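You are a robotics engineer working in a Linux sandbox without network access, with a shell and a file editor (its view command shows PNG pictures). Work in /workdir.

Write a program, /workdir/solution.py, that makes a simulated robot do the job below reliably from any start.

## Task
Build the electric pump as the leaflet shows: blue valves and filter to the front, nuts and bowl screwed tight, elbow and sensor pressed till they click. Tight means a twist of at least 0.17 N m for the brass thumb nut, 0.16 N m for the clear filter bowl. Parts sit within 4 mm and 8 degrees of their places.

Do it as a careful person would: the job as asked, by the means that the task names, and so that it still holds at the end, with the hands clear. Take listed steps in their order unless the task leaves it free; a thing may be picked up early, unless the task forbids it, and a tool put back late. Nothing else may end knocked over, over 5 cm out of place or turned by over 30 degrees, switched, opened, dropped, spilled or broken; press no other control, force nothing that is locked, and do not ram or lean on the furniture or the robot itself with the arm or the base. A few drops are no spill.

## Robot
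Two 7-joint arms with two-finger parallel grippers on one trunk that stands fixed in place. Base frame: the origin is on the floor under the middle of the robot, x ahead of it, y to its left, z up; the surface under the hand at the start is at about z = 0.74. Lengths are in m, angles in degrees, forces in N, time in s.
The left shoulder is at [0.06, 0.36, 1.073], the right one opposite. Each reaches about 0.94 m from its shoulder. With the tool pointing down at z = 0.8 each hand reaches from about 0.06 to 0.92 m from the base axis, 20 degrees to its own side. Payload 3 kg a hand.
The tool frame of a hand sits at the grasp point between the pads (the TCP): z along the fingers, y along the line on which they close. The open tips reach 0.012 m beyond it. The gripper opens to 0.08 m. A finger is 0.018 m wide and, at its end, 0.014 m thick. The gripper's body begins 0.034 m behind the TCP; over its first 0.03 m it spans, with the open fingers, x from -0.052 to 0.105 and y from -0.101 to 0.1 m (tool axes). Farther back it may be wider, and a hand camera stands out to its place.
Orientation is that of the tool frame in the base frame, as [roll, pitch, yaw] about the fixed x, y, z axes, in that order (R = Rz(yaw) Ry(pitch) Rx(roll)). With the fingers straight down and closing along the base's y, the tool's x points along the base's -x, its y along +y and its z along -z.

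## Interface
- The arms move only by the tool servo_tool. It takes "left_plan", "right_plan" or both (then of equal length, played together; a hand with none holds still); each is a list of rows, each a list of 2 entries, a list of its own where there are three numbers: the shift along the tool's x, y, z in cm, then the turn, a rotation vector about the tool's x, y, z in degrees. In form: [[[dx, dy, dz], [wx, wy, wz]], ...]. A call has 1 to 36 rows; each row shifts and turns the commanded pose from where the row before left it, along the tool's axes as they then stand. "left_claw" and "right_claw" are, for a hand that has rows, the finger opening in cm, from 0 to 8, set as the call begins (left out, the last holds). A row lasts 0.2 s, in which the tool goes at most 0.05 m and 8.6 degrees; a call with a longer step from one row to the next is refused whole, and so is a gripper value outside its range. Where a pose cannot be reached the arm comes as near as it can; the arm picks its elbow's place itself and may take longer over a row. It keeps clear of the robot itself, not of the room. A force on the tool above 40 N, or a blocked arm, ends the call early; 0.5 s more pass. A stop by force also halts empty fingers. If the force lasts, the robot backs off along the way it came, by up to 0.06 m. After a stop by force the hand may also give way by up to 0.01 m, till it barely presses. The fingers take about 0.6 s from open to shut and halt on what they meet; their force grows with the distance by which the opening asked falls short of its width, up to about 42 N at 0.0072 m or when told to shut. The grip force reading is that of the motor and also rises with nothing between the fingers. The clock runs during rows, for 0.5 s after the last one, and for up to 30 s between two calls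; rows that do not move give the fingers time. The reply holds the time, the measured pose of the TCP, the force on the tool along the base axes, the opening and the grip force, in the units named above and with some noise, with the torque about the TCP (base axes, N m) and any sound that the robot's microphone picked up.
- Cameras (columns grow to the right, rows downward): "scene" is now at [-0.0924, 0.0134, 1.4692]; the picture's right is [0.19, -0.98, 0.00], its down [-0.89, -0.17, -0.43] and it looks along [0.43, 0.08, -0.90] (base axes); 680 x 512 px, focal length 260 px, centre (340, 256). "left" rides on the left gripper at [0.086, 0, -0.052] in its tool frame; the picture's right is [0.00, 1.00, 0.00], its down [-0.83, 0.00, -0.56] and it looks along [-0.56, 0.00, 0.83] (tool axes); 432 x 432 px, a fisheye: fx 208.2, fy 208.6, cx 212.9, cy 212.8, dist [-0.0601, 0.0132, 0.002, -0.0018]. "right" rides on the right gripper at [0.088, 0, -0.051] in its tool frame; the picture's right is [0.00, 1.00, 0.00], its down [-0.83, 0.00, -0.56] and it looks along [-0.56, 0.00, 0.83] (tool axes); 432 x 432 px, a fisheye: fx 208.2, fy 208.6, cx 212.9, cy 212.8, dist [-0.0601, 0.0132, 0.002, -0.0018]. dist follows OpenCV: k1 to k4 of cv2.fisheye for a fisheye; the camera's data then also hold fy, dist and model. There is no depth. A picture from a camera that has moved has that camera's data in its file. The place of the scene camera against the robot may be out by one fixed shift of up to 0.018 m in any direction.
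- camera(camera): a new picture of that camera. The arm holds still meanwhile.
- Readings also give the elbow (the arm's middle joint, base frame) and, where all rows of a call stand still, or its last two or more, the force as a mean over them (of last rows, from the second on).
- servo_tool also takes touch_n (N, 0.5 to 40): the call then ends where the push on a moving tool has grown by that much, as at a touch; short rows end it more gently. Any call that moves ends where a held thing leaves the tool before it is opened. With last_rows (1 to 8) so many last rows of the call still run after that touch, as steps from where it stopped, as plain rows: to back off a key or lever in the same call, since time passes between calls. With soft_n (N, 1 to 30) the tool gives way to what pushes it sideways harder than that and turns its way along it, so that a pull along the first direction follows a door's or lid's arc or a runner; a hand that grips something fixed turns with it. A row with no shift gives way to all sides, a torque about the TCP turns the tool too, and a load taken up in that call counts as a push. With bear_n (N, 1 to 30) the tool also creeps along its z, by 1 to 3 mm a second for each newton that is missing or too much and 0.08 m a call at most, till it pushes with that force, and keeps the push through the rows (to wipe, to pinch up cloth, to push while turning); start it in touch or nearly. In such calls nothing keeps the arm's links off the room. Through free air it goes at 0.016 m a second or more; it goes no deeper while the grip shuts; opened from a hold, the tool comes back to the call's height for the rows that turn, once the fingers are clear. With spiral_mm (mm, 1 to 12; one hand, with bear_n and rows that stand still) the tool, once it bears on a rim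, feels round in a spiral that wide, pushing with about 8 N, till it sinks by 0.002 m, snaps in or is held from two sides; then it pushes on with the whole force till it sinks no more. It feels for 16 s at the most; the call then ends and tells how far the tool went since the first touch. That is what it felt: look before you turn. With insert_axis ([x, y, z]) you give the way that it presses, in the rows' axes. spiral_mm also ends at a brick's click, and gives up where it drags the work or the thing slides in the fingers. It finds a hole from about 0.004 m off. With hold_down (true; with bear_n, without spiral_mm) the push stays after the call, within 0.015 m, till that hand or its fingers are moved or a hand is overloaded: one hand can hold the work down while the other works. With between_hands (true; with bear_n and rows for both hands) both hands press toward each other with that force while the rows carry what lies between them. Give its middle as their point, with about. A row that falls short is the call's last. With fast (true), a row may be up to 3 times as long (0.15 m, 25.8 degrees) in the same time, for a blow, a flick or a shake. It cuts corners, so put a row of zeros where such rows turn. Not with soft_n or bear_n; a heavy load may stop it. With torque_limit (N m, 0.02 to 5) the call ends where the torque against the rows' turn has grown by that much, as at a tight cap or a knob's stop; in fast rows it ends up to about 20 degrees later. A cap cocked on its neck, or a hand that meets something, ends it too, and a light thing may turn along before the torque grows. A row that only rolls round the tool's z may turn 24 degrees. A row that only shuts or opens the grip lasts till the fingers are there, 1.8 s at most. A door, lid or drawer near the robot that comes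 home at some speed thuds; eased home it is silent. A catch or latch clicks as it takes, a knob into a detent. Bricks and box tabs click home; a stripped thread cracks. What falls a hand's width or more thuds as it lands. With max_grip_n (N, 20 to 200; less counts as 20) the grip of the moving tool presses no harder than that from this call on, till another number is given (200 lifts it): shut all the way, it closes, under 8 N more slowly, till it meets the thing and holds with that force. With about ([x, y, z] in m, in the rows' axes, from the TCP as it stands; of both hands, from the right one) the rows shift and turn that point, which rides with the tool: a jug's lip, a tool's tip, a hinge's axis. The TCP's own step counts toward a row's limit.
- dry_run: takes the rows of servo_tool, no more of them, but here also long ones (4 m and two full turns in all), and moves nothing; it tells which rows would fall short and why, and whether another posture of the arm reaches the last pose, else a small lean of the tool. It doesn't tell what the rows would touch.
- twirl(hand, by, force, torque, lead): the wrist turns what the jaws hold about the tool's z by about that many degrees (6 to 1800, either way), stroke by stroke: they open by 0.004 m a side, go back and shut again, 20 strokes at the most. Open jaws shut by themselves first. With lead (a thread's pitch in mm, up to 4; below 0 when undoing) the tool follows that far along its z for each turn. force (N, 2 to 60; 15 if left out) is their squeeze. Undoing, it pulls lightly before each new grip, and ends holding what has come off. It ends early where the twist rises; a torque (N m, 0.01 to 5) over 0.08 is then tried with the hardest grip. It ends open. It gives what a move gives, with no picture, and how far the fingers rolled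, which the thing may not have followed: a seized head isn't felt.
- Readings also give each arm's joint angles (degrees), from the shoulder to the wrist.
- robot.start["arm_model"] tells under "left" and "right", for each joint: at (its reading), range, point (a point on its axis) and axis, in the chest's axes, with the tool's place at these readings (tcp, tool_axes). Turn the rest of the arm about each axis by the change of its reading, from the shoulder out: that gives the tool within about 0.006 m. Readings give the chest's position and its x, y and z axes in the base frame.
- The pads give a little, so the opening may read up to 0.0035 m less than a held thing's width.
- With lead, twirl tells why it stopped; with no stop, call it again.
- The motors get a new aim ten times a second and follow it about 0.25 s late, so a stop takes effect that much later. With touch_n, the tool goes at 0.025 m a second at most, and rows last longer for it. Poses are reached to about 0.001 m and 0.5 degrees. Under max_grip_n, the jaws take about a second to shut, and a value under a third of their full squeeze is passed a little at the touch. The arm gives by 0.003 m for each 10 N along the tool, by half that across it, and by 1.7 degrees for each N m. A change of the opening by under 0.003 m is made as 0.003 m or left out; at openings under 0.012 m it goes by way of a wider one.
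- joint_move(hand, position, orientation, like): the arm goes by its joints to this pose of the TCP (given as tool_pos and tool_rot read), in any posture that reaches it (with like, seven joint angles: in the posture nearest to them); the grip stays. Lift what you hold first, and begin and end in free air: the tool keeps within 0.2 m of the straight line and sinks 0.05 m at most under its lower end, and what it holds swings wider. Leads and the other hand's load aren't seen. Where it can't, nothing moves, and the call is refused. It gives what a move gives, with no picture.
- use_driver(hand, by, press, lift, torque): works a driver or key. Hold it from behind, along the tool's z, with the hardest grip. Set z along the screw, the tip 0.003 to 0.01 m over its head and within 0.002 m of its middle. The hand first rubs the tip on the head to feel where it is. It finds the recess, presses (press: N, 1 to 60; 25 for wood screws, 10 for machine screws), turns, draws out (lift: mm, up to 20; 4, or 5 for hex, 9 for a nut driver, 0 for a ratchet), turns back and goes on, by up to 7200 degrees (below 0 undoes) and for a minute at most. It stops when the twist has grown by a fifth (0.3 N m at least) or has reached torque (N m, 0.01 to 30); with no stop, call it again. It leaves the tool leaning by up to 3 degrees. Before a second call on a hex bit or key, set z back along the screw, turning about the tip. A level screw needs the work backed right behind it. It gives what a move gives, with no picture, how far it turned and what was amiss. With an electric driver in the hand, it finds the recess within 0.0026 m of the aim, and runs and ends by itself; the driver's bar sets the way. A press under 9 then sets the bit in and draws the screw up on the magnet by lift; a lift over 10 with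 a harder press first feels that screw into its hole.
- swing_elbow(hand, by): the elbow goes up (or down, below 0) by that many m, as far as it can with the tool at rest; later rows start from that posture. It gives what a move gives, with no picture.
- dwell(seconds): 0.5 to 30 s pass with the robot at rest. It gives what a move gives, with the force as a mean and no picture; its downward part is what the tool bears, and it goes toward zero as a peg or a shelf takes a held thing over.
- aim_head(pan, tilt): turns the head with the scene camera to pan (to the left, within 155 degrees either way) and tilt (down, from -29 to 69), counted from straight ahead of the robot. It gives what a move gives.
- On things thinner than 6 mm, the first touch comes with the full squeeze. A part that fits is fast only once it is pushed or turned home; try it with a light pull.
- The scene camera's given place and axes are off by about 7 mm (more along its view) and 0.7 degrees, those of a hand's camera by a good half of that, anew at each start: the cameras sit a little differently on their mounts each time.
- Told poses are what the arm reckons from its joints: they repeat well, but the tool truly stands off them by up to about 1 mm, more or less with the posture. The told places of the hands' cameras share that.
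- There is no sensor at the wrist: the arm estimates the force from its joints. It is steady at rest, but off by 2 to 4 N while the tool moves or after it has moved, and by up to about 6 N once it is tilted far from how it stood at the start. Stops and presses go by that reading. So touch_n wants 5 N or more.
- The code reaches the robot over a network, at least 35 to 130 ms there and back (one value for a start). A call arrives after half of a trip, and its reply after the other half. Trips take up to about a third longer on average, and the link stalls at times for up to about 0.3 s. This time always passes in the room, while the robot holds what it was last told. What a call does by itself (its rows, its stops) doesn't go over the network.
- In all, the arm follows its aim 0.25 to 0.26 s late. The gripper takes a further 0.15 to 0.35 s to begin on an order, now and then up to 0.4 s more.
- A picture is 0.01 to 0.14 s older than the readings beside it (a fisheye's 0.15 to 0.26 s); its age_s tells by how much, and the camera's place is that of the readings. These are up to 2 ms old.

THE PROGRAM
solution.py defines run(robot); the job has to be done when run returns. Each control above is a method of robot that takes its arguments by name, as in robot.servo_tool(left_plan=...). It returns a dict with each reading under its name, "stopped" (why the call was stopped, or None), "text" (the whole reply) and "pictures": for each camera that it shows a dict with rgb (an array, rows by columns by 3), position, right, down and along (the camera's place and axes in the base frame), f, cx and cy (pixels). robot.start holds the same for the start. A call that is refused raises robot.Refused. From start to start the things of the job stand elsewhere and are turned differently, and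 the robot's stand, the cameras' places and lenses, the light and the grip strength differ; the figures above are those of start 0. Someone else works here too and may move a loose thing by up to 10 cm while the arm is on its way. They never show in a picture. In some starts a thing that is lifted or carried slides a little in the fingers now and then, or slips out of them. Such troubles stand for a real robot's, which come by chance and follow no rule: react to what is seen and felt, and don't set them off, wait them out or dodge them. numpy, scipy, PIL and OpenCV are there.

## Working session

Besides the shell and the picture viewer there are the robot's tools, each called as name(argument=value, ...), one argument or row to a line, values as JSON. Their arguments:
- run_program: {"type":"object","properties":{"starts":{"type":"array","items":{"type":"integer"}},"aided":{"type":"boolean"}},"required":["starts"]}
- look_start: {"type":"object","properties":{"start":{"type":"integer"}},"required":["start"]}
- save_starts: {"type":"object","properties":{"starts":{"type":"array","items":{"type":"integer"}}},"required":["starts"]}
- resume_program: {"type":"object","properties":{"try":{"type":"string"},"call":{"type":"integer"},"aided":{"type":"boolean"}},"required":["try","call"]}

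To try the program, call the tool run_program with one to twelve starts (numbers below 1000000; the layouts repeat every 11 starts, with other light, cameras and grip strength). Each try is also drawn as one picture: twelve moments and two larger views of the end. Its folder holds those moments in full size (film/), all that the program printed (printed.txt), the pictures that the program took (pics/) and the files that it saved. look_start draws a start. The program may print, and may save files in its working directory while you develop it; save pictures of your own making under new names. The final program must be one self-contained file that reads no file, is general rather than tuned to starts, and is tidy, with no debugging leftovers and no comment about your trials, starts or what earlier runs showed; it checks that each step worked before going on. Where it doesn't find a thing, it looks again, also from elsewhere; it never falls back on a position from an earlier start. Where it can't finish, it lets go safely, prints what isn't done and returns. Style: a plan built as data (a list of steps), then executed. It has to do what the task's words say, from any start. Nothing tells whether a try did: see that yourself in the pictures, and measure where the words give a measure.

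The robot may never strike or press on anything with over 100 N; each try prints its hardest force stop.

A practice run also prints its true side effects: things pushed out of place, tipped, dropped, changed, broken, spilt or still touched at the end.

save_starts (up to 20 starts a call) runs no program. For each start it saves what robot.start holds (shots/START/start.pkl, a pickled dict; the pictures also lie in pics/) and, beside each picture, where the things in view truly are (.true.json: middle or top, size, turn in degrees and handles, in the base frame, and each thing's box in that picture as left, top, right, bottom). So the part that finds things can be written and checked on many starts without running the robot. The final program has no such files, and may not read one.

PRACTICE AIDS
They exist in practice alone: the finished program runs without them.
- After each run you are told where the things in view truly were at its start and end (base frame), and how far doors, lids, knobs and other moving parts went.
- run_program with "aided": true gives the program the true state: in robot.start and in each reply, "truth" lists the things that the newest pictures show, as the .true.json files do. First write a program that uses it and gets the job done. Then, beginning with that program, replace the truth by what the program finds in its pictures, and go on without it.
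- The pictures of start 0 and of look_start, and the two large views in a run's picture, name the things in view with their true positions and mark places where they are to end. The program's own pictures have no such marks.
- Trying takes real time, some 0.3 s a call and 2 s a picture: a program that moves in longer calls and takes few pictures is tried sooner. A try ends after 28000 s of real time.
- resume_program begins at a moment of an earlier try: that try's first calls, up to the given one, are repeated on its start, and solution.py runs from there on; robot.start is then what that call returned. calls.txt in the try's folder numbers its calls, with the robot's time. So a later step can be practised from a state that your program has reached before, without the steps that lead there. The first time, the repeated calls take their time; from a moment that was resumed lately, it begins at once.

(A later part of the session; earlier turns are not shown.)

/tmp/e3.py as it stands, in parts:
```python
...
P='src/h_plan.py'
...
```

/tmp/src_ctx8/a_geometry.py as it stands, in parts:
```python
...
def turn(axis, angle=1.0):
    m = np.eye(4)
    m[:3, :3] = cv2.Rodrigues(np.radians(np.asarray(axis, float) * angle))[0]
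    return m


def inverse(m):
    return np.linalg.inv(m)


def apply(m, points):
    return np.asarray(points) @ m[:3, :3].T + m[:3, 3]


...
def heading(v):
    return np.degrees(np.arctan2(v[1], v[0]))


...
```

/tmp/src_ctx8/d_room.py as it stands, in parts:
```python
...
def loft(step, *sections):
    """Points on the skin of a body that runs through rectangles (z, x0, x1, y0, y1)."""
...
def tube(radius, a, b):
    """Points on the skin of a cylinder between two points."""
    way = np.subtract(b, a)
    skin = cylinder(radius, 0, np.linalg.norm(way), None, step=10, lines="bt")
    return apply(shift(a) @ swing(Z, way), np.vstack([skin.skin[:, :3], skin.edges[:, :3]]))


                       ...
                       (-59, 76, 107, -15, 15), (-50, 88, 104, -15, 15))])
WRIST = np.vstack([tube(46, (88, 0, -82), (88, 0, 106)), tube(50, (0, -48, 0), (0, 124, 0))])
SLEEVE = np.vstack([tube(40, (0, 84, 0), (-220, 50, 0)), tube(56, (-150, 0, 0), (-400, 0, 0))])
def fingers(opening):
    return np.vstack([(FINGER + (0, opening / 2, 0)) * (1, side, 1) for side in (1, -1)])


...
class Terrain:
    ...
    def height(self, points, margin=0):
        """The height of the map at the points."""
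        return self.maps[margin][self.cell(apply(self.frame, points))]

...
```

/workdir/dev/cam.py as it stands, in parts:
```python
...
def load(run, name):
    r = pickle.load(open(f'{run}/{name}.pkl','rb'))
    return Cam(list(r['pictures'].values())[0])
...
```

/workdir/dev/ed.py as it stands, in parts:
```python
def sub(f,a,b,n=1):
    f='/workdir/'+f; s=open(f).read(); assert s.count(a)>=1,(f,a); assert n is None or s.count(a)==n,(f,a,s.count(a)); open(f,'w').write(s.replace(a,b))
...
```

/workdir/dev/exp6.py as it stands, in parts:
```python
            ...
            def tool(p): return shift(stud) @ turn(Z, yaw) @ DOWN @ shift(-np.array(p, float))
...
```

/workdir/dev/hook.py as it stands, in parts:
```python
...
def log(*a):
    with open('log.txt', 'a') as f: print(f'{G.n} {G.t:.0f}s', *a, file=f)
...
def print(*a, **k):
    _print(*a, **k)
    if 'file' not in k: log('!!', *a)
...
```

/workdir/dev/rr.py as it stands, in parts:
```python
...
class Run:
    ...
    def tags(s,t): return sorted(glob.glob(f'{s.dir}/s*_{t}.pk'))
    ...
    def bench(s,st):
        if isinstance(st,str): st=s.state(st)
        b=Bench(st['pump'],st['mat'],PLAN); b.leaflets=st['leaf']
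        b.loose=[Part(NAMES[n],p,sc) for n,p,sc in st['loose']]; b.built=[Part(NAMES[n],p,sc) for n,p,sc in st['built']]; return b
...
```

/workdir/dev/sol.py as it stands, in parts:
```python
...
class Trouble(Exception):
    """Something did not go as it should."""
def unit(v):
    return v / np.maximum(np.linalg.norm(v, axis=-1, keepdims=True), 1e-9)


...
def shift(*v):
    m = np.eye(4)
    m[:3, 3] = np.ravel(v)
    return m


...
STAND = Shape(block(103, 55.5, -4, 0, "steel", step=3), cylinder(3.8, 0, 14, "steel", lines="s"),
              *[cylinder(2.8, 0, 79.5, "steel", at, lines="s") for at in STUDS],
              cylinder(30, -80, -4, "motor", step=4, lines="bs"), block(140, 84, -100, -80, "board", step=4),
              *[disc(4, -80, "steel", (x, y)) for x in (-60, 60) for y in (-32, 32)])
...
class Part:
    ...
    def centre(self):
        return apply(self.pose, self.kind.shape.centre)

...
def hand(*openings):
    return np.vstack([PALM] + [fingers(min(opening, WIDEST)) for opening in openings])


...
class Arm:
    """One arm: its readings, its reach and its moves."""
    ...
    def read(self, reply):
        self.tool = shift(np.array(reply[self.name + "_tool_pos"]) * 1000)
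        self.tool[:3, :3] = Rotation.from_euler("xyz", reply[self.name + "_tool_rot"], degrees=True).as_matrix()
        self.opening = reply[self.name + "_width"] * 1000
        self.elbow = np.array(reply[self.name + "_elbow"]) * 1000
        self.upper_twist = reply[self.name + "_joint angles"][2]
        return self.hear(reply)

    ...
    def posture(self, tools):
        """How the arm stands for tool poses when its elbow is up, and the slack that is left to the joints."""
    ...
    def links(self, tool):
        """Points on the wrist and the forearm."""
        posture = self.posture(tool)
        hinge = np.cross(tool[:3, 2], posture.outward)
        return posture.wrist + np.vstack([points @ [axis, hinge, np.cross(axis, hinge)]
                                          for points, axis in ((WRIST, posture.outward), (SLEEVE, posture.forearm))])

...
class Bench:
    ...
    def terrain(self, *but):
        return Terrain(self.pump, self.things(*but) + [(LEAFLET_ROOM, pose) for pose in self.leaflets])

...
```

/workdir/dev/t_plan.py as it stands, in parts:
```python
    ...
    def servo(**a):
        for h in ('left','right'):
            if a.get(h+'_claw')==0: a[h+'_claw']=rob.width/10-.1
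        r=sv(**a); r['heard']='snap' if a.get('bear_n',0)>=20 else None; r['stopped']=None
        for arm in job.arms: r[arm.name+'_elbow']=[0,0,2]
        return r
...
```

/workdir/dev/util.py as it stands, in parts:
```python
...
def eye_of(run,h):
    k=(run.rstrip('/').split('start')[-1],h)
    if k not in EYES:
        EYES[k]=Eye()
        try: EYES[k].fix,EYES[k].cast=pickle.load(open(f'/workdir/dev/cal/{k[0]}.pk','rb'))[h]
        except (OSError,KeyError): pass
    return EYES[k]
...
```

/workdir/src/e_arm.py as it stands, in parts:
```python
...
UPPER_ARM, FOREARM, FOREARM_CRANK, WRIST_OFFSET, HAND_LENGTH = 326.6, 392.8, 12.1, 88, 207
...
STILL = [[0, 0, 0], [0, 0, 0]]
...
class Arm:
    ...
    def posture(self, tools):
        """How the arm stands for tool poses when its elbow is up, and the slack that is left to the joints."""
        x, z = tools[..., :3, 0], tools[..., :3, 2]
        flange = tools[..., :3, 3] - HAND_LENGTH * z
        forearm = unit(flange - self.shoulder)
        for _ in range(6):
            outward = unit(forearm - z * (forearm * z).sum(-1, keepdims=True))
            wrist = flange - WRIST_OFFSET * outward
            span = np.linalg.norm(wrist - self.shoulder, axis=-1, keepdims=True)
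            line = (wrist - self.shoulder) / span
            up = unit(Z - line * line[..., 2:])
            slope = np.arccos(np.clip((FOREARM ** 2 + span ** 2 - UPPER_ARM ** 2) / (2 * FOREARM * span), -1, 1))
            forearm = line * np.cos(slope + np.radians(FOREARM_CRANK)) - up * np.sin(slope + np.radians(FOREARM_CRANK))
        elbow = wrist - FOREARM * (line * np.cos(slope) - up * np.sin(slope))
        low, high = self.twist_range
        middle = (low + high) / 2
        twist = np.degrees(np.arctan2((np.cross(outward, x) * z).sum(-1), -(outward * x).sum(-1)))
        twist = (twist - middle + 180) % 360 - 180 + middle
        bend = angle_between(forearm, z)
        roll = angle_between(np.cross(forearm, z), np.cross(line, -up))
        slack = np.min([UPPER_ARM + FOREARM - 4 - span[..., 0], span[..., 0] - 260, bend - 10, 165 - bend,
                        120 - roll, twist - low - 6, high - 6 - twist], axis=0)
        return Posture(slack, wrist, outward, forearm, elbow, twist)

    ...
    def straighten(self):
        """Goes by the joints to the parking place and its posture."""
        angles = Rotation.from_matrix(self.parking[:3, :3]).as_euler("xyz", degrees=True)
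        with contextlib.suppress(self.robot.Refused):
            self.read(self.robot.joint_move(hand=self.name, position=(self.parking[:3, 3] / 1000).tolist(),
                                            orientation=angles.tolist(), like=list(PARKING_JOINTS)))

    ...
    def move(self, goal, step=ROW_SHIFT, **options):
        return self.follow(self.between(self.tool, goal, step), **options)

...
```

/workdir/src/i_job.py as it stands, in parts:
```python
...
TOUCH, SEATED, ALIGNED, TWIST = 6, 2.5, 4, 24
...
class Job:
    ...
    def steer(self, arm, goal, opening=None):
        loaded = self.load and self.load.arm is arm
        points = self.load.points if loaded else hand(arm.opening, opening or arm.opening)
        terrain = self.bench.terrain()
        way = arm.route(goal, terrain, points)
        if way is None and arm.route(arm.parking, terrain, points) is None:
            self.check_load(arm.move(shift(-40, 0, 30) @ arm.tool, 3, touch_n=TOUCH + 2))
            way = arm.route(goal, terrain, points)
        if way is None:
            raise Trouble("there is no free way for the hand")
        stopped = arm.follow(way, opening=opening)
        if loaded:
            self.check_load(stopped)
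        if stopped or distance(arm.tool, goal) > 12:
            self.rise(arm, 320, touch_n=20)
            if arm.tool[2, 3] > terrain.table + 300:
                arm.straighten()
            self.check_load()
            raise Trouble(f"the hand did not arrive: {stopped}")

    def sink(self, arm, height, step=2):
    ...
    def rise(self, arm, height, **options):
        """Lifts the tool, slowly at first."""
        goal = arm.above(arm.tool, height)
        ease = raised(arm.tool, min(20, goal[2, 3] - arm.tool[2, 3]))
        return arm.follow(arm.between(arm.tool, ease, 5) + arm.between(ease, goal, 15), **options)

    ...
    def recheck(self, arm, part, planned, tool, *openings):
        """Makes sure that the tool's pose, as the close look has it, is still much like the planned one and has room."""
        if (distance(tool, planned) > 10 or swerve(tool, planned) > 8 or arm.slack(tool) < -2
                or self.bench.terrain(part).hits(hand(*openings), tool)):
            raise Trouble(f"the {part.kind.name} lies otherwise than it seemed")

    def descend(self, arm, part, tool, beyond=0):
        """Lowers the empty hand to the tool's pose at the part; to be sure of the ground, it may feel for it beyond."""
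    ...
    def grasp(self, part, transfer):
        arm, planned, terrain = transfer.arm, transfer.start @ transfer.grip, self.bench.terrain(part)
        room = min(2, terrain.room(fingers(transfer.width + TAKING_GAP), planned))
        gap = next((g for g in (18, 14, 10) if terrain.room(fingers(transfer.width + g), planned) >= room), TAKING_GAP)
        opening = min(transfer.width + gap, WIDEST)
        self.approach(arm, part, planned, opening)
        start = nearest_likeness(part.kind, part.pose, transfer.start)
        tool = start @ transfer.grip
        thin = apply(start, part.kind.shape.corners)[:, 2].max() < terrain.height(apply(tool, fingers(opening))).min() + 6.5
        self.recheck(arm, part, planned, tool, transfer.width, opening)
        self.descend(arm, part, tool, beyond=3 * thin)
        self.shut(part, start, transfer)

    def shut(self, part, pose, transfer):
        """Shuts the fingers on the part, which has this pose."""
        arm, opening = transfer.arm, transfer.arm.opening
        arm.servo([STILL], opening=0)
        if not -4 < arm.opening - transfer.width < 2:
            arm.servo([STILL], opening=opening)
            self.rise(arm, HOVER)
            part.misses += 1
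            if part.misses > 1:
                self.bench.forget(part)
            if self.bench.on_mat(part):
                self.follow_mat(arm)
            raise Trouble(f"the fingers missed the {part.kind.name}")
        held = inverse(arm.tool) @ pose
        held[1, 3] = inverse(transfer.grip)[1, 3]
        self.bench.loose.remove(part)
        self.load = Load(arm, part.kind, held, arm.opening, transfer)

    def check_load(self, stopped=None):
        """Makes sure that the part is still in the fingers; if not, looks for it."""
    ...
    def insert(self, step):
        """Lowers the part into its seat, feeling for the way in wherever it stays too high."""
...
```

```bash
cd /workdir; grep -n "" runs/024_start442/log.txt | sed -n '1,125p' | grep -v JOINTS | cut -c1-170 | head -90
```

```text
1:32 54s survey pump [744.1 109.8 841.4] -90.1 missing [] cpu 43
2:32 54s == hub on the shaft cpu 43
3:32 54s take hub [ 54. -62.] right c9 40 40 (0, 0, 0)
4:36 93s   saw hub 0.94 moved 1 e[-1.4 -0.9  0.7] tilt 0/0
5:43 106s   held w19.5 before e[-1.2  0.   0.1] tilt 0/0 after e[-1.2  0.   0.1] tilt 0/0
6:46 110s     servo  z 878.2 w 19.8 [-2.   2.1  3.6] TOUCH  
7:47 113s     servo {'bear_n': 10, 'spiral_mm': 4} z 862.9 w 19.8 [-1.1  1.2  4. ] it sank and bears again, or is held from two sides  
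8:47 113s   in -0.2
9:52 119s   inspect 0.90 [-0.8 -1.1  0. ] -90 e[-0.7 -1.3  0.7] tilt 0/0
10:52 119s == bearing on the hub cpu 49
11:52 119s pull mat right [  2.6 -44.9   0. ]
12:55 160s     servo  z 760.4 w 0.0 [-1.1  1.1  1.8] TOUCH  
13:56 167s     servo {'bear_n': 12} z 760.2 w 0.0 [-3.8  7.2 12.7]   
14:61 176s   mat [42.4  1. ] 0.1
15:61 176s slide bearing [42. 93.] left c25 [13.9 -8. ] 16
16:66 220s   saw bearing 0.64 moved 1 e[-0.7  0.3  0.8] tilt 0/0
17:69 226s     servo  z 786.9 w 79.8 [-0.2 -0.4 -1.4] the arm was blocked (hand on something outside)  
18:70 227s     servo  z 787.3 w 79.8 [ 0.4 -1.8  0.4] the arm was blocked (hand on something outside)  
19:71 229s !! bearing on the hub: the fingers met something on their way to the bearing
20:71 229s slide bearing [40. 92.] left c26 [13.9 -8. ] 22
21:74 269s   saw bearing 0.56 moved 1 e[0.4 0.2 0.8] tilt 0/0
22:77 277s     servo  z 795.0 w 79.8 [-1.5 -2.1 -0.4] the arm was blocked (hand on something outside)  
23:78 279s     servo  z 784.4 w 79.8 [ 0.1 -1.2 -1.3] the arm was blocked  
24:79 281s     servo {'bear_n': 5} z 789.6 w 79.8 [ 0.8 -1.4  0.1] the arm was blocked (hand on something outside)  
25:80 283s slide bearing [54. 85.] left c20 [ 43.3 -25. ] 10
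26:85 325s   saw bearing 0.56 moved 17 e[-0.2  1.2 -1.6] tilt 1/0
27:85 325s !! bearing on the hub: the bearing lies otherwise than it seemed
28:85 325s slide bearing [40. 93.] left c30 [13.9 -8. ] 15
29:89 360s   saw bearing 0.64 moved 3 e[-0.3 -0.1  0.8] tilt 0/0
30:92 366s     servo  z 785.5 w 79.8 [ 0.2 -0.3  2.1] the arm was blocked (hand on something outside)  
31:93 368s     servo  z 786.0 w 79.8 [ 1.8 -1.1  2.1] the arm was blocked (hand on something outside)  
32:94 371s !! bearing on the hub: the fingers met something on their way to the bearing
33:94 371s slide bearing [41. 93.] left c27 [13.9 -8. ] 20
34:97 410s   saw bearing 0.48 moved 3 e[-1.2 -0.2  3.2] tilt 1/0
35:100 416s     servo  z 784.3 w 79.8 [ 0.2 -1.1 -0.1] the arm was blocked  
36:102 419s !! bearing on the hub: the fingers met something on their way to the bearing
37:102 419s slide bearing [41. 92.] left c27 [ 60.7 -34.9] 39
38:105 460s   saw bearing 0.62 moved 2 e[-1.3 -0.9  0.8] tilt 0/0
39:108 467s     servo  z 817.9 w 79.8 [ 0.7  1.5 -0.6] the arm was blocked (hand on something outside)  
40:109 469s     servo  z 806.4 w 79.8 [-1.2  1.3 -0.4] the arm was blocked  
41:110 472s !! bearing on the hub: the fingers met something on their way to the bearing
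42:110 472s slide bearing [42. 92.] left c29 [ 26. -15.] 16
43:114 506s   saw bearing 0.57 moved 1 e[-0.6  0.3  0.8] tilt 0/0
44:117 513s     servo  z 799.1 w 79.8 [-0.4 -0.6 -0.7] the arm was blocked (hand on something outside)  
45:118 516s     servo  z 788.6 w 79.8 [-0.2  0.  -0.4] the arm was blocked  
46:119 518s !! bearing on the hub: the fingers met something on their way to the bearing
47:119 518s slide bearing [40. 92.] left c27 [13.9 -8. ] 18
48:122 557s   saw bearing 0.57 moved 1 e[-0.1  0.   0.8] tilt 0/0
49:125 564s     servo  z 788.3 w 79.8 [-1.6  0.7  3.2] the arm was blocked (hand on something outside)  
50:126 566s     servo  z 789.0 w 79.8 [ 0.5 -0.8 -0.3] the arm was blocked  
51:127 568s !! bearing on the hub: the fingers met something on their way to the bearing
52:127 568s slide bearing [41. 93.] left c30 [15.9 -1.7] 38
53:132 611s   saw bearing 0.56 moved 2 e[-1.5 -0.8  0.8] tilt 0/0
54:135 617s     servo  z 801.6 w 79.8 [ 1.9  2.3 -0.6] the arm was blocked  
55:137 621s !! bearing on the hub: the fingers met something on their way to the bearing
56:137 621s slide bearing [41. 91.] left c28 [13.9 -8. ] 27
57:139 655s   saw bearing 0.59 moved 1 e[-0.7  0.3  0.8] tilt 0/0
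58:142 661s     servo  z 802.9 w 79.8 [-1.6 -0.9  0.6] the arm was blocked (hand on something outside)  
59:143 663s     servo  z 803.9 w 79.8 [ 2.9  0.6 -3.2] the arm was blocked (hand on something outside)  
60:144 666s !! bearing on the hub: the fingers met something on their way to the bearing
61:144 666s slide bearing [40. 92.] left c31 [13.9 -8. ] 22
62:146 703s   saw bearing 0.51 moved 1 e[0.8 0.2 0.8] tilt 0/0
63:150 712s     servo {'bear_n': 5} z 788.3 w 79.8 [-0.7 -1.7 -0.5] the arm was blocked (hand on something outside)  
64:151 714s slide bearing [54. 86.] right c21 [49.7 -5.2] 21
65:156 756s   saw bearing 0.57 moved 17 e[ 1.8  0.7 -0.5] tilt 1/0
66:156 756s !! bearing on the hub: the bearing lies otherwise than it seemed
67:156 756s slide bearing [40. 95.] left c41 [ 26. -15.] 15
68:161 802s   saw bearing 0.57 moved 3 e[-0.4 -0.3  1.9] tilt 1/0
69:164 809s     servo  z 784.7 w 79.8 [ 0.3 -0.2  1.7] the arm was blocked (hand on something outside)  
70:165 811s     servo  z 786.0 w 79.8 [-0.8 -1.4  0.8] the arm was blocked (hand on something outside)  
71:166 813s !! bearing on the hub: the fingers met something on their way to the bearing
72:166 813s slide bearing [41. 93.] left c30 [13.9 -8. ] 22
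73:169 852s   saw bearing 0.56 moved 2 e[0.2 0.8 0.8] tilt 0/0
74:172 860s     servo  z 793.9 w 79.8 [-1.7 -1.1 -0.2] the arm was blocked (hand on something outside)  
75:174 864s !! bearing on the hub: the fingers met something on their way to the bearing
76:174 864s slide bearing [40. 93.] left c32 [29.8 -3.1] 40
77:179 907s   saw bearing 0.62 moved 3 e[-1.9 -0.6  0.8] tilt 0/0
78:182 914s     servo  z 803.7 w 79.8 [-1.1  2.4 -1.9] the arm was blocked (hand on something outside)  
79:184 918s !! bearing on the hub: the fingers met something on their way to the bearing
80:184 918s slide bearing [41. 91.] left c32 [13.9 -8. ] 24
81:187 959s   saw bearing 0.57 moved 3 e[0.8 0.5 0.8] tilt 0/0
82:191 967s     servo  z 790.8 w 79.8 [-0.1 -0.5 -1.5] the arm was blocked (hand on something outside)  
83:192 969s !! bearing on the hub: the fingers met something on their way to the bearing
84:192 969s slide bearing [40. 94.] left c44 [ 60.7 -34.9] 37
85:195 1011s   saw bearing 0.63 moved 2 e[-1.1 -0.6  0.8] tilt 0/0
86:198 1017s     servo  z 816.3 w 79.8 [ 0.5  1.1 -2.4] the arm was blocked (hand on something outside)  
87:199 1020s     servo  z 805.4 w 79.8 [ 0.4  1.3 -0.4] the arm was blocked (hand on something outside)  
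88:200 1022s !! bearing on the hub: the fingers met something on their way to the bearing
89:200 1022s slide bearing [41. 92.] left c33 [13.9 -8. ] 16
90:204 1057s   saw bearing 0.61 moved 1 e[-0.4  0.3  0.8] tilt 0/0
```

```bash
cd /workdir; grep -n "" runs/024_start442/log.txt | sed -n '91,133p' | grep -v JOINTS | cut -c1-170; echo; grep -n "" runs/021_start431/log.txt | sed -n '/== bearing/,/== housing/p' | grep -v JOINTS | cut -c1-150 | head -50
```

```text
91:207 1063s     servo  z 786.3 w 79.8 [-2.  -0.3 -1.2] the arm was blocked (hand on something outside)  
92:208 1064s     servo  z 786.9 w 79.8 [-0.7 -1.5  0.6] the arm was blocked (hand on something outside)  
93:209 1067s !! bearing on the hub: the fingers met something on their way to the bearing
94:209 1067s slide bearing [40. 93.] left c35 [13.9 -8. ] 21
95:212 1106s   saw bearing 0.46 moved 3 e[-1.6 -0.2  3.6] tilt 1/0
96:216 1119s     servo {'bear_n': 5} z 787.5 w 79.8 [ 0.1 -1.5  0.1] the arm was blocked (hand on something outside)  
97:217 1122s slide bearing [55. 83.] right c19 [ 43.3 -25. ] 42
98:222 1165s   saw bearing 0.77 moved 12 e[-0.3 -1.8  0.8] tilt 0/0
99:222 1165s !! bearing on the hub: the bearing lies otherwise than it seemed
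100:222 1165s slide bearing [46. 91.] right c27 [69.6 -7.3] 22
101:227 1210s   saw bearing 0.71 moved 1 e[-0.8 -1.4  0.8] tilt 0/0
102:231 1225s     servo {'bear_n': 5} z 762.3 w 80.0 [0.  6.  3.2]   
103:232 1227s take bearing [115.  83.] right c13 40 40 (0, 0, 3.5)
104:237 1247s   LOST bearing 0.71 moved 0 e[ -8.1 -67.    0.8] tilt 0/0
105:237 1247s   FOUND bearing [49. 91.] 0.84 e[ 0.1 -1.3  0.8] tilt 0/0
106:237 1247s !! bearing on the hub: the bearing is no longer there
107:237 1247s slide bearing [49. 91.] right c22 [49.7 -5.2] 22
108:242 1291s   saw bearing 0.71 moved 1 e[-0.7 -0.8  0.8] tilt 0/0
109:246 1305s     servo {'bear_n': 5} z 765.6 w 80.0 [-0.9  4.2  3.7]   
110:247 1307s take bearing [98. 85.] right c15 40 40 (0, 0, 3.5)
111:252 1328s   saw bearing 0.75 moved 4 e[-0.2 -1.1  0.8] tilt 0/0
112:260 1350s   held w33.0 before e[-1.2 -0.2  0.2] tilt 0/0 after e[-1.2 -0.2  0.2] tilt 0/0
113:263 1356s     servo  z 864.5 w 33.0 [-0.7  1.4  2.9] TOUCH  
114:263 1356s   in 0.6
115:268 1362s   inspect 0.75 [-0. -1.  0.] -91 e[-1.  -1.2  0.3] tilt 0/0
116:268 1362s == housing on the studs cpu 3249
117:268 1362s take housing [ -26. -137.] right c10 20 20 (0, 0, 0)
118:272 1378s   saw housing 0.94 moved 0 e[-0.4  0.2  0.3] tilt 0/0 yaw -0
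119:279 1391s   held w55.5 before e[ 0.2 -0.6  0.6] tilt 180/1 yaw 0 after e[ 0.2 -0.6  0.6] tilt 180/1 yaw 0
120:282 1401s     servo  z 889.4 w 55.5 [0.8 6.5 0. ] TOUCH  
121:283 1420s     servo {'bear_n': 10, 'spiral_mm': 4} z 861.1 w 55.5 [-3.3  0.3  9. ]   
122:283 1420s   in -0.7
123:288 1426s   inspect 0.78 [-0.1  0.2  0. ] -91 e[0.  1.  0.3] tilt 0/0 yaw 0
124:288 1426s == diaphragm on the housing cpu 3258
125:288 1426s pull mat right [-69.9  -4.1  -0. ]
126:291 1441s     servo  z 760.2 w 0.0 [0.3 0.7 1.6] TOUCH  
127:292 1449s     servo {'bear_n': 12} z 760.2 w 0.0 [ 6.2  2.2 11.8]   
128:297 1458s   mat [ 46.3 -67.9] 0.3
129:297 1458s take diaphragm [217.  78.] right c25 0 0 to [  76. -116.]
130:301 1467s   saw diaphragm 0.95 moved 1 e[ 0.7 -0.4  0.8] tilt 0/0 yaw -1
131:309 1490s   held w55.0 before e[-1.6  0.2 -0.3] tilt 0/0 yaw -1 after e[-1.6  0.2 -0.3] tilt 0/0 yaw -1
132:312 1497s     servo  z 754.5 w 55.0 [-0.3  0.2  1.5] TOUCH  
133:314 1500s slide diaphragm [  76. -116.] left c15 [-8.2 18.3] 0

10:52 121s == bearing on the hub cpu 75
11:52 121s pull mat right [  2.6 -44.9   0. ]
12:56 166s     servo  z 760.2 w 0.0 [-0.9  0.8  1.7] TOUCH  
13:57 173s     servo {'bear_n': 12} z 760.2 w 0.0 [ 2.8  3.5 11. ]   
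14:62 180s   mat [43.4  1.3] -0.1
15:62 180s slide bearing [42. 92.] left c25 [13.8 -8. ] 15
16:67 224s   saw bearing 0.64 moved 1 e[-0.4  0.8  1.2] tilt 0/0
17:70 231s     servo  z 771.9 w 79.8 [-0.4  0.5  0.4] the arm was blocked  
18:72 234s     servo  z 774.2 w 79.8 [ 1.3 -0.5  0.6] the arm was blocked  
19:72 234s !! bearing on the hub: the fingers met something on their way to the bearing
20:72 234s slide bearing [41. 93.] left c27 [15.9 -1.7] 24
21:77 276s   saw bearing 0.60 moved 1 e[-1.6  0.9  1.2] tilt 0/0
22:80 284s     servo  z 791.5 w 79.8 [ 0.1  0.7 -0.1] the arm was blocked (hand on something outside)  
23:82 288s     servo {'bear_n': 5} z 789.8 w 79.8 [ 0.6 -0.5 -0.9] the arm was blocked (hand on something outside)  
24:83 290s slide bearing [57. 90.] right c17 [49.7 -5.3] 21
25:88 334s   saw bearing 0.46 moved 11 e[-1.3 -4.6  1.2] tilt 0/0
26:88 334s !! bearing on the hub: the bearing lies otherwise than it seemed
27:88 334s slide bearing [46. 92.] right c27 [69.6 -7.5] 20
28:92 374s   saw bearing 0.71 moved 4 e[-0.3 -0.3  1.2] tilt 0/0
29:92 374s !! bearing on the hub: the bearing lies otherwise than it seemed
30:92 374s slide bearing [42. 93.] left c26 [13.8 -8. ] 20
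31:94 411s     swing {'by': np.float64(0.0774531810213457)} z 1149.4 w 79.8 [-0.1  1.3  0.9]   
32:96 417s   saw bearing 0.66 moved 0 e[-0.4 -0.6  1.2] tilt 0/0
33:99 424s     servo  z 780.3 w 79.8 [0.7 0.8 0.8] TOUCH  
34:100 432s     servo {'bear_n': 5} z 782.3 w 79.8 [ 2.8 -1.2 -3.7] the arm was blocked  
35:101 435s slide bearing [56. 85.] right c19 [ 43.2 -25.1] 44
36:103 472s     swing {'by': np.float64(0.07414637459300093)} z 1152.7 w 79.8 [-0.1  0.5  0.7]   
37:107 478s   saw bearing 0.84 moved 9 e[0.4 0.2 1.2] tilt 0/0
38:107 478s !! bearing on the hub: the bearing lies otherwise than it seemed
39:107 478s slide bearing [48. 90.] right c24 [49.7 -5.3] 22
40:111 516s   saw bearing 0.74 moved 0 e[0.3 0.1 1.2] tilt 0/0
41:115 531s     servo {'bear_n': 5} z 765.9 w 79.8 [0.7 3.2 5.4]   
42:116 534s take bearing [98. 84.] right c13 40 40 (0, 0, 3.5)
43:120 548s   saw bearing 0.74 moved 1 e[ 0.4 -0.3  1.2] tilt 0/0
44:128 571s   held w33.0 before e[ 0.3 -0.8  1.1] tilt 0/0 after e[ 0.3 -0.8  1.1] tilt 0/0
45:131 576s     servo  z 863.8 w 33.0 [-0.4  1.5  1.1] TOUCH  
46:131 576s   in 0.7
47:136 582s   inspect 0.73 [0.1 0.6 0. ] -89 e[-0.2  0.1  0.7] tilt 0/0
48:136 582s == housing on the studs cpu 1140
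```

```bash
cd /workdir; export OMP_NUM_THREADS=1 OPENBLAS_NUM_THREADS=1; cd dev; cat > t_x.py <<'E'
from rr import *
st0=pickle.load(open(glob.glob('/workdir/shots/*/start.pkl')[0],'rb'))
class R: start=st0
arms={h:Arm(R,h) for h in ('left','right')}
r=Run('024_start442')
lines=open(r.dir+'/log.txt').read().split('\n')
last=None
for l in lines[:125]:
    if ' saw bearing' in l: last=int(l.split()[0])
    if 'blocked' in l and last:
        z=float(l.split(' z ')[1].split()[0]); m=r.meta[last]; tool=m['tool'].copy(); hz=tool[2,3]; tool[2,3]=z
        b=r.bench([f for f in r.tags('review') if f's{last:04d}' in f][0]); P=inverse(b.pump)
        a=arms[m['hand']]; H=apply(P@tool,hand(80)); L=apply(P,a.links(tool))
        Hs=hand(80)
        def gap(pts):
            g=np.min([s.gap(pts) for s in STAND.solids],axis=0); i=g.argmin(); return g[i],i
        g,i=gap(H)
        leaf=apply(inverse(b.leaflets[0]@turn(X,60))@b.pump,np.vstack([H,L])); ins=(np.abs(leaf[:,0])<230)&(leaf[:,1]<320)&(leaf[:,1]>0)
        print(last,m['hand'],'over goal %.0f'%(z-hz+55),'stand gap %.1f at tool'%g,Hs[i].round(),'pump',H[i].round(),'| maxy hand %.0f links %.0f'%(H[:,1].max(),L[:,1].max()),'links-stand %.0f'%gap(L)[0],'leaf %.0f'%(leaf[ins,2].min() if ins.any() else 999),'rot',(P@tool)[:3,2].round(2),(P@tool)[:3,0].round(2),'hand' in l)
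        last=None
print(apply(P,b.leaflets[0][:3,3]),heading((P@b.leaflets[0])[:3,0]))
E
python3 t_x.py; grep -n "def gap" -A8 ../src/a_geometry.py
```

```text
66 left over goal 18 stand gap 5.9 at tool [-53. -18. -74.] pump [57. 17.  1.] | maxy hand 163 links 96 links-stand 8 leaf 317 rot [ 0.15  0.22 -0.96] [0.34 0.9  0.26] True
74 left over goal 13 stand gap 4.3 at tool [  70.   15. -105.] pump [49.  0. 35.] | maxy hand 135 links 116 links-stand 11 leaf 26 rot [ 0.33  0.19 -0.93] [ 0.14 -0.98 -0.15] True
89 left over goal 19 stand gap 5.2 at tool [-53. -18. -74.] pump [57. 13.  1.] | maxy hand 162 links 95 links-stand 6 leaf 318 rot [ 0.16  0.2  -0.97] [0.32 0.92 0.24] True
97 left over goal 5 stand gap 5.7 at tool [ 80.  15. -85.] pump [ 57. -10.   5.] | maxy hand 128 links 111 links-stand 6 leaf 203 rot [ 0.29  0.17 -0.94] [ 0.04 -0.99 -0.17] False
105 left over goal 21 stand gap 9.8 at tool [-30.  46. -81.] pump [55. 34. 10.] | maxy hand 181 links 105 links-stand 8 leaf 179 rot [-0.25  0.57 -0.78] [0.88 0.46 0.05] True
114 left over goal 30 stand gap 10.1 at tool [-53. -18. -69.] pump [62. 14.  8.] | maxy hand 164 links 95 links-stand 8 leaf 324 rot [ 0.16  0.24 -0.96] [0.25 0.93 0.27] True
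122 left over goal 12 stand gap 5.6 at tool [ 90.  15. -85.] pump [ 57. -20.   5.] | maxy hand 128 links 109 links-stand 7 leaf 310 rot [ 0.25  0.2  -0.95] [ 0.01 -0.98 -0.21] True
132 left over goal 7 stand gap 3.5 at tool [-30.  35. -86.] pump [54. 31.  4.] | maxy hand 168 links 101 links-stand 5 leaf 312 rot [-0.32  0.54 -0.78] [0.81 0.58 0.06] False
139 left over goal 17 stand gap 8.6 at tool [-53. -18. -69.] pump [60. 27.  8.] | maxy hand 189 links 120 links-stand 11 leaf 25 rot [ 0.42  0.19 -0.89] [-0.18  0.98  0.12] True
146 left over goal 7 stand gap 4.7 at tool [  70.   15. -105.] pump [49. -2. 27.] | maxy hand 131 links 113 links-stand 5 leaf 45 rot [ 0.34  0.18 -0.92] [ 0.07 -0.98 -0.17] True
161 left over goal 19 stand gap 4.6 at tool [-53. -18. -78.] pump [56. 13.  4.] | maxy hand 161 links 93 links-stand 7 leaf 319 rot [ 0.12  0.24 -0.96] [0.34 0.9  0.26] True
169 left over goal 12 stand gap 4.9 at tool [  66.   15. -105.] pump [49.  3. 34.] | maxy hand 132 links 113 links-stand 10 leaf 51 rot [ 0.31  0.19 -0.93] [ 0.08 -0.98 -0.18] True
179 left over goal 8 stand gap 3.6 at tool [-30.  35. -86.] pump [55. 31.  3.] | maxy hand 168 links 99 links-stand 4 leaf 312 rot [-0.31  0.56 -0.76] [0.82 0.57 0.08] True
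187 left over goal 7 stand gap 4.5 at tool [  70.   15. -105.] pump [49.  0. 28.] | maxy hand 135 links 116 links-stand 6 leaf 22 rot [ 0.36  0.19 -0.91] [ 0.12 -0.98 -0.16] True
195 left over goal 23 stand gap 10.1 at tool [-28.  45. -77.] pump [54. 38.  7.] | maxy hand 182 links 107 links-stand 8 leaf 171 rot [-0.24  0.56 -0.8 ] [0.89 0.46 0.05] True
204 left over goal 18 stand gap 9.0 at tool [-53. -18. -78.] pump [61. 10.  5.] | maxy hand 160 links 92 links-stand 6 leaf 320 rot [ 0.13  0.24 -0.96] [0.3  0.91 0.27] True
212 left over goal 5 stand gap 2.6 at tool [  70.   15. -105.] pump [47. -1. 30.] | maxy hand 132 links 116 links-stand 7 leaf 21 rot [ 0.32  0.16 -0.93] [ 0.1  -0.99 -0.13] True
[-273.97   47.75 -101.41] 0.1888742768318266
156:    def gap(self, points):
157-        """How far the points lie outside the solid; below zero inside."""
158-        return (points @ self.normals.T - self.offsets).max(-1)
159-
160-    def crosses(self, points, rays):
161-        """Which of the rays that leave the points pass through the solid."""
162-        near = passing(points, rays, self.centre, self.radius)
163-        hit = np.zeros(len(points), bool)
164-        if len(near):
```

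```bash
cd /workdir; export OMP_NUM_THREADS=1 OPENBLAS_NUM_THREADS=1; cd dev; cat > t_x.py <<'E'
from rr import *
st0=pickle.load(open(glob.glob('/workdir/shots/*/start.pkl')[0],'rb'))
class R: start=st0
arms={h:Arm(R,h) for h in ('left','right')}
for name in ('024_start442','021_start431'):
  r=Run(name)
  lines=open(r.dir+'/log.txt').read().split('\n')
  last=None
  for l in lines[:115]:
    if '== housing' in l: break
    if ' saw bearing' in l: last=int(l.split()[0])
    if ('blocked' in l or "'bear_n': 5" in l) and last:
        z=float(l.split(' z ')[1].split()[0]); m=r.meta[last]; tool=m['tool'].copy(); hz=tool[2,3]; tool[2,3]=z
        b=r.bench([f for f in r.tags('review') if f's{last:04d}' in f][0]); T=inverse(tool)@b.pump
        a=arms[m['hand']]; po=a.posture(tool); hinge=np.cross(tool[:3,2],po.outward)
        W=np.array([po.outward,hinge,tool[:3,2]])
        s=[apply(T,(x,0,79.5)) for x in (42,-42)]
        w=[W@(apply(b.pump,(x,0,79.5))-po.wrist) for x in (42,-42)]
        print(last,m['hand'][0],'B' if 'blocked' in l else '-','H' if 'hand on' in l else ' ','stud R tool',s[0].round(),'r %.0f'%np.hypot(*s[0][:2]),'wrist',w[0].round(),'| L',s[1].round(),w[1].round(),'| corner',apply(T,(51,27,0)).round())
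        last=None
E
python3 t_x.py
```

```text
66 l B H stud R tool [ -53.  -21. -155.] r 57 wrist [ 35. -20.  52.] | L [ -82.  -99. -167.] [  5. -98.  40.] | corner [-46. -27. -71.]
74 l B H stud R tool [  63.    6. -149.] r 63 wrist [26. 11. 58.] | L [  51.   85. -176.] [ 16. -67.  31.] | corner [ 50.  23. -67.]
89 l B H stud R tool [ -51.  -20. -154.] r 55 wrist [ 36. -19.  53.] | L [ -78.  -99. -168.] [  8. -97.  39.] | corner [-43. -28. -71.]
97 l B   stud R tool [  58.    8. -158.] r 58 wrist [30.  6. 49.] | L [  54.   88. -183.] [ 16. -73.  24.] | corner [ 45.  23. -76.]
105 l B H stud R tool [ -53.   21. -152.] r 57 wrist [33. 13. 55.] | L [-127.  -12. -131.] [-37. -29.  76.] | corner [-37.  55. -77.]
114 l B H stud R tool [ -51.  -26. -144.] r 57 wrist [ 34. -20.  63.] | L [ -72. -106. -158.] [  5. -98.  49.] | corner [-45. -32. -60.]
122 l B H stud R tool [  55.   13. -155.] r 56 wrist [32.  1. 52.] | L [  54.   94. -176.] [ 13. -78.  31.] | corner [ 45.  24. -72.]
132 l B   stud R tool [ -53.    0. -158.] r 53 wrist [35.  1. 49.] | L [-122.  -41. -131.] [-34. -38.  76.] | corner [-36.  38. -84.]
139 l B H stud R tool [ -68.   -6. -145.] r 68 wrist [21. 10. 62.] | L [ -52.  -80. -180.] [ 19. -66.  27.] | corner [-53. -29. -65.]
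146 l B H stud R tool [  59.    4. -156.] r 60 wrist [29.  8. 51.] | L [  54.   83. -184.] [ 19. -70.  23.] | corner [ 47.  23. -74.]
161 l B H stud R tool [ -49.  -24. -155.] r 55 wrist [ 37. -21.  52.] | L [ -78. -102. -166.] [  4. -98.  41.] | corner [-43. -28. -71.]
169 l B H stud R tool [  60.    7. -150.] r 60 wrist [28.  7. 57.] | L [  53.   87. -176.] [ 16. -72.  31.] | corner [ 48.  23. -68.]
179 l B H stud R tool [ -53.   -1. -158.] r 53 wrist [35.  1. 49.] | L [-122.  -41. -132.] [-35. -36.  75.] | corner [-36.  38. -85.]
187 l B H stud R tool [  62.    2. -154.] r 62 wrist [27. 11. 53.] | L [  51.   80. -185.] [ 20. -67.  22.] | corner [ 49.  23. -74.]
195 l B H stud R tool [ -52.   23. -152.] r 57 wrist [32. 14. 55.] | L [-127.  -10. -132.] [-35. -32.  75.] | corner [-36.  56. -76.]
204 l B H stud R tool [ -48.  -28. -155.] r 55 wrist [ 38. -23.  52.] | L [ -73. -107. -166.] [   6. -100.   41.] | corner [-42. -32. -71.]
212 l B H stud R tool [  63.    3. -153.] r 63 wrist [26. 12. 54.] | L [  54.   82. -180.] [ 15. -66.  27.] | corner [ 47.  20. -72.]
227 r -   stud R tool [ -25.  -72. -181.] r 76 wrist [109. -73.  26.] | L [ -26. -156. -181.] [ 157. -142.   26.] | corner [-30. -63. -97.]
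242 r -   stud R tool [ -26.  -70. -179.] r 75 wrist [108. -72.  28.] | L [ -27. -154. -180.] [ 157. -140.   27.] | corner [-31. -63. -95.]
67 l B   stud R tool [ -47.  -24. -167.] r 53 wrist [ 41. -24.  40.] | L [ -81. -100. -177.] [   8. -101.   30.] | corner [-40. -28. -83.]
77 l B H stud R tool [  54.    1. -155.] r 54 wrist [35.  7. 52.] | L [  48.   79. -185.] [ 29. -71.  22.] | corner [ 44.  22. -74.]
96 l B   stud R tool [  59.    4. -159.] r 59 wrist [30. 12. 48.] | L [  51.   84. -184.] [ 16. -67.  23.] | corner [ 46.  19. -77.]
111 r -   stud R tool [  26.   71. -178.] r 75 wrist [108. -73.  29.] | L [  26.  155. -179.] [ 157. -141.   28.] | corner [ 30.  63. -94.]
```

```bash
cd /workdir; cat > /tmp/e1.py <<'E'
import sys; sys.path.insert(0,'/workdir/dev')
from ed import *
sub('src/d_room.py','''WRIST = np.vstack([tube(46, (88, 0, -82), (88, 0, 106)), tube(50, (0, -48, 0), (0, 124, 0))])''',
'''WRIST = np.vstack([tube(46, (88, 0, -82), (88, 0, 106)), tube(50, (0, -48, 0), (0, 124, 0)),
                   loft(7, (50, 0, 60, -40, 40), (62, 14, 60, -34, 34))])''')
sub('src/e_arm.py','''        slack = np.min([UPPER_ARM + FOREARM - 4 - span[..., 0], span[..., 0] - 260, bend - 10, 165 - bend,
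                        120 - roll, twist - low - 6, high - 6 - twist], axis=0)''',
'''        to_other_shoulder = np.linalg.norm(wrist - self.shoulder * (1, -1, 1), axis=-1)
        slack = np.min([UPPER_ARM + FOREARM - 4 - span[..., 0], span[..., 0] - 260, to_other_shoulder - 240,
                        bend - 10, 165 - bend, 120 - roll, twist - low - 6, high - 6 - twist], axis=0)''')
sub('src/i_job.py','''            self.rise(arm, 320, touch_n=20)
            if arm.tool[2, 3] > terrain.table + 300:
                arm.straighten()
            self.check_load()
            raise Trouble(f"the hand did not arrive: {stopped}")
''','''            self.retreat(arm)
            raise Trouble(f"the hand did not arrive: {stopped}")

    def retreat(self, arm):
        """Lifts the hand clear of the bench, toward its own side if it will not go straight up, and sets the joints right."""
        clear = self.bench.pump[2, 3] + 200
        self.rise(arm, 320, touch_n=20)
        if arm.tool[2, 3] < clear:
            arm.move(shift(120 * unit((arm.parking - arm.tool)[:3, 3])) @ arm.tool, 5, touch_n=TOUCH + 2)
            self.rise(arm, 320, touch_n=20)
        if arm.tool[2, 3] > clear:
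            arm.straighten()
        self.check_load()
''')
sub('src/i_job.py','''        thin = apply(start, part.kind.shape.corners)[:, 2].max() < terrain.height(apply(tool, fingers(opening))).min() + 6.5
        self.recheck(arm, part, planned, tool, transfer.width, opening)
        self.descend(arm, part, tool, beyond=3 * thin)''','''        ground, lying = terrain.height(apply(tool, fingers(opening))).min(), abs(start[2, 2]) < 0.5
        low = part.centre[2] - ground < (9 if lying else 3.5)
        self.recheck(arm, part, planned, tool, transfer.width, opening)
        self.descend(arm, part, tool, beyond=(3 + 2 * lying) * low)''')
sub('src/i_job.py','''        arm.servo([STILL], opening=0)
        if not -4 < arm.opening - transfer.width < 2:''','''        halted = all(arm.servo([STILL], opening=0)["stopped"] for _ in range(3))
        if halted or not -4 < arm.opening - transfer.width < 2:''')
E
python3 /tmp/e1.py; grep -n "def confirm" -B1 -A16 src/i_job.py | head -5; cat dev/t_plan.py
```

```text
452-
453:    def confirm(self, arm, part, seen, step):
454-        """Makes sure that the part is in its seat; if it does not show well there, that it is not somewhere near instead."""
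455-        bench, offset = self.bench, seen.pose[:3, 3] - self.seat(step)[:3, 3]
456-        if seen.score < step.shows:
"""plans all steps on a layout with a kinematic stand-in and perfect sight"""
from util import *
import os, sol, time, sys, mock, io, contextlib
NAMES={k.name:k for k in KINDS.values()}
def go(s):
    rob=mock.Mock(0); job=Job(rob); cal=pickle.load(open(f'cal/{s}.pk','rb'))
    T=pickle.load(open(f'../runs/013_start{s}/T.pkl','rb'))
    b=job.bench=Bench(cal['pump'],cal['mat'],PLAN); b.leaflets=cal['leaf']
    b.loose=[Part(NAMES[n],p,sc) for n,p,sc in pickle.load(open(f'cal/{s}_found.pk','rb'))]
    for p in b.loose:
        t=[t for t in T if kind_of(t) is p.kind and np.linalg.norm(np.array(t['centre'])*1000-p.centre)<12]
        if t and t[0]['tilt']==0 and p.kind is not SENSOR and p.kind is not ELBOW: p.pose=pose_of(t[0]); p.pose[2,3]=t[0]['foot_top_z'][0]*1000+b.pump[2,3]-841
        elif t and t[0]['tilt']==101:
            r=resting_poses(p.kind,101,0); p.pose=shift(*t[0]['centre'][:2],0)@shift(*(np.array(t[0]['centre'][:2])*999),b.mat[2,3]+8)@r[(s*5)%12]
    Arm.look=lambda self:None; Job.search=lambda *a:False; Bench.review=lambda *a,**k:None; Bench.update=lambda *a,**k:None; sol.see_held=lambda p,k,h:h
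    Job.inspect=lambda self,arm,part,step:(self.look_aside(arm,arm.tool),Part(step.kind,self.bench.pump@shift(step.seat)))[1]
    out=[]; g0=Job.grasp; sv=rob.servo_tool
    class J(Job):
        def slide(self,part,sl):
            out.append('SLIDE %s %s %s c%.0f lean %.0f'%(part.kind.name,sl.arm.name,(sl.way@b.pump[:3,:2]).round(),sl.cost,angle_between(sl.tool[:3,2],-Z))); Job.slide(self,part,sl)
        def grasp(self,part,tr):
            arm=tr.arm; rob.width=tr.width; a,e=tr.start@tr.grip,tr.end@tr.grip
            out.append('%s%s%.0f(%.0f,%.0f)%s'%(part.kind.name.split()[-1][:3],arm.name[0].upper(),tr.cost,angle_between(a[:3,2],-Z),angle_between(e[:3,2],-Z),'' if tr.step in PLAN else '>%s'%apply(inverse(b.pump),tr.end[:3,3])[:2].round()))
            g0(self,part,tr)
        def insert(self,step):
            Job.insert(self,step); a=self.load.arm
            if not step.drop: a.move(raised(a.tool,8))
        def set_down(self):
            e=self.load.transfer.end if self.load.transfer else None; Job.set_down(self)
            if e is not None: self.bench.loose[-1].pose=e
        def slide_mat(self,sl):
            out.append('MAT %s %s'%(sl.arm.name,sl.way.round())); Job.slide_mat(self,sl)
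        def follow_mat(self,arm,way=0*X): self.bench=self.bench.with_mat(shift(way)@self.bench.mat)
    job.__class__=J
    def servo(**a):
        for h in ('left','right'):
            if a.get(h+'_claw')==0: a[h+'_claw']=rob.width/10-.1
        r=sv(**a); r['heard']='snap' if a.get('bear_n',0)>=20 else None; r['stopped']=None
        for arm in job.arms: r[arm.name+'_elbow']=[0,0,2]
        return r
    rob.servo_tool=servo; rob.twirl=lambda **a:dict(rob.state,**{'fingers rolled':2400,'stopped':'twist'})
    t0=time.process_time()
    for st in PLAN:
        if not any(p.kind is st.kind for p in job.bench.loose): out.append('NO '+st.name); continue
        t=time.process_time(); f=io.StringIO()
        with contextlib.redirect_stdout(f):
            try: job.carry_out(st)
            except Hopeless as e: out.append('HOPELESS '+st.name); job.load=None
        if os.environ.get("V"): print(s%11, st.name, "%.0f"%(time.process_time()-t), out[-3:], f.getvalue()[-200:], flush=True)
        if f.getvalue(): out.append(str(collections.Counter(f.getvalue().strip().split('\n'))))
        if time.process_time()-t>10: out.append('cpu%.0f'%(time.process_time()-t))
    job.withdraw()
    print(s%11,'cpu %.0f'%(time.process_time()-t0),'t',rob.state['t'],' '.join(out),flush=True)
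if __name__=='__main__':
    import multiprocessing as mp
    with mp.Pool(2,maxtasksperchild=1) as P: P.map(go,[308+int(a) for a in sys.argv[1:]] or range(308,319),1)
```

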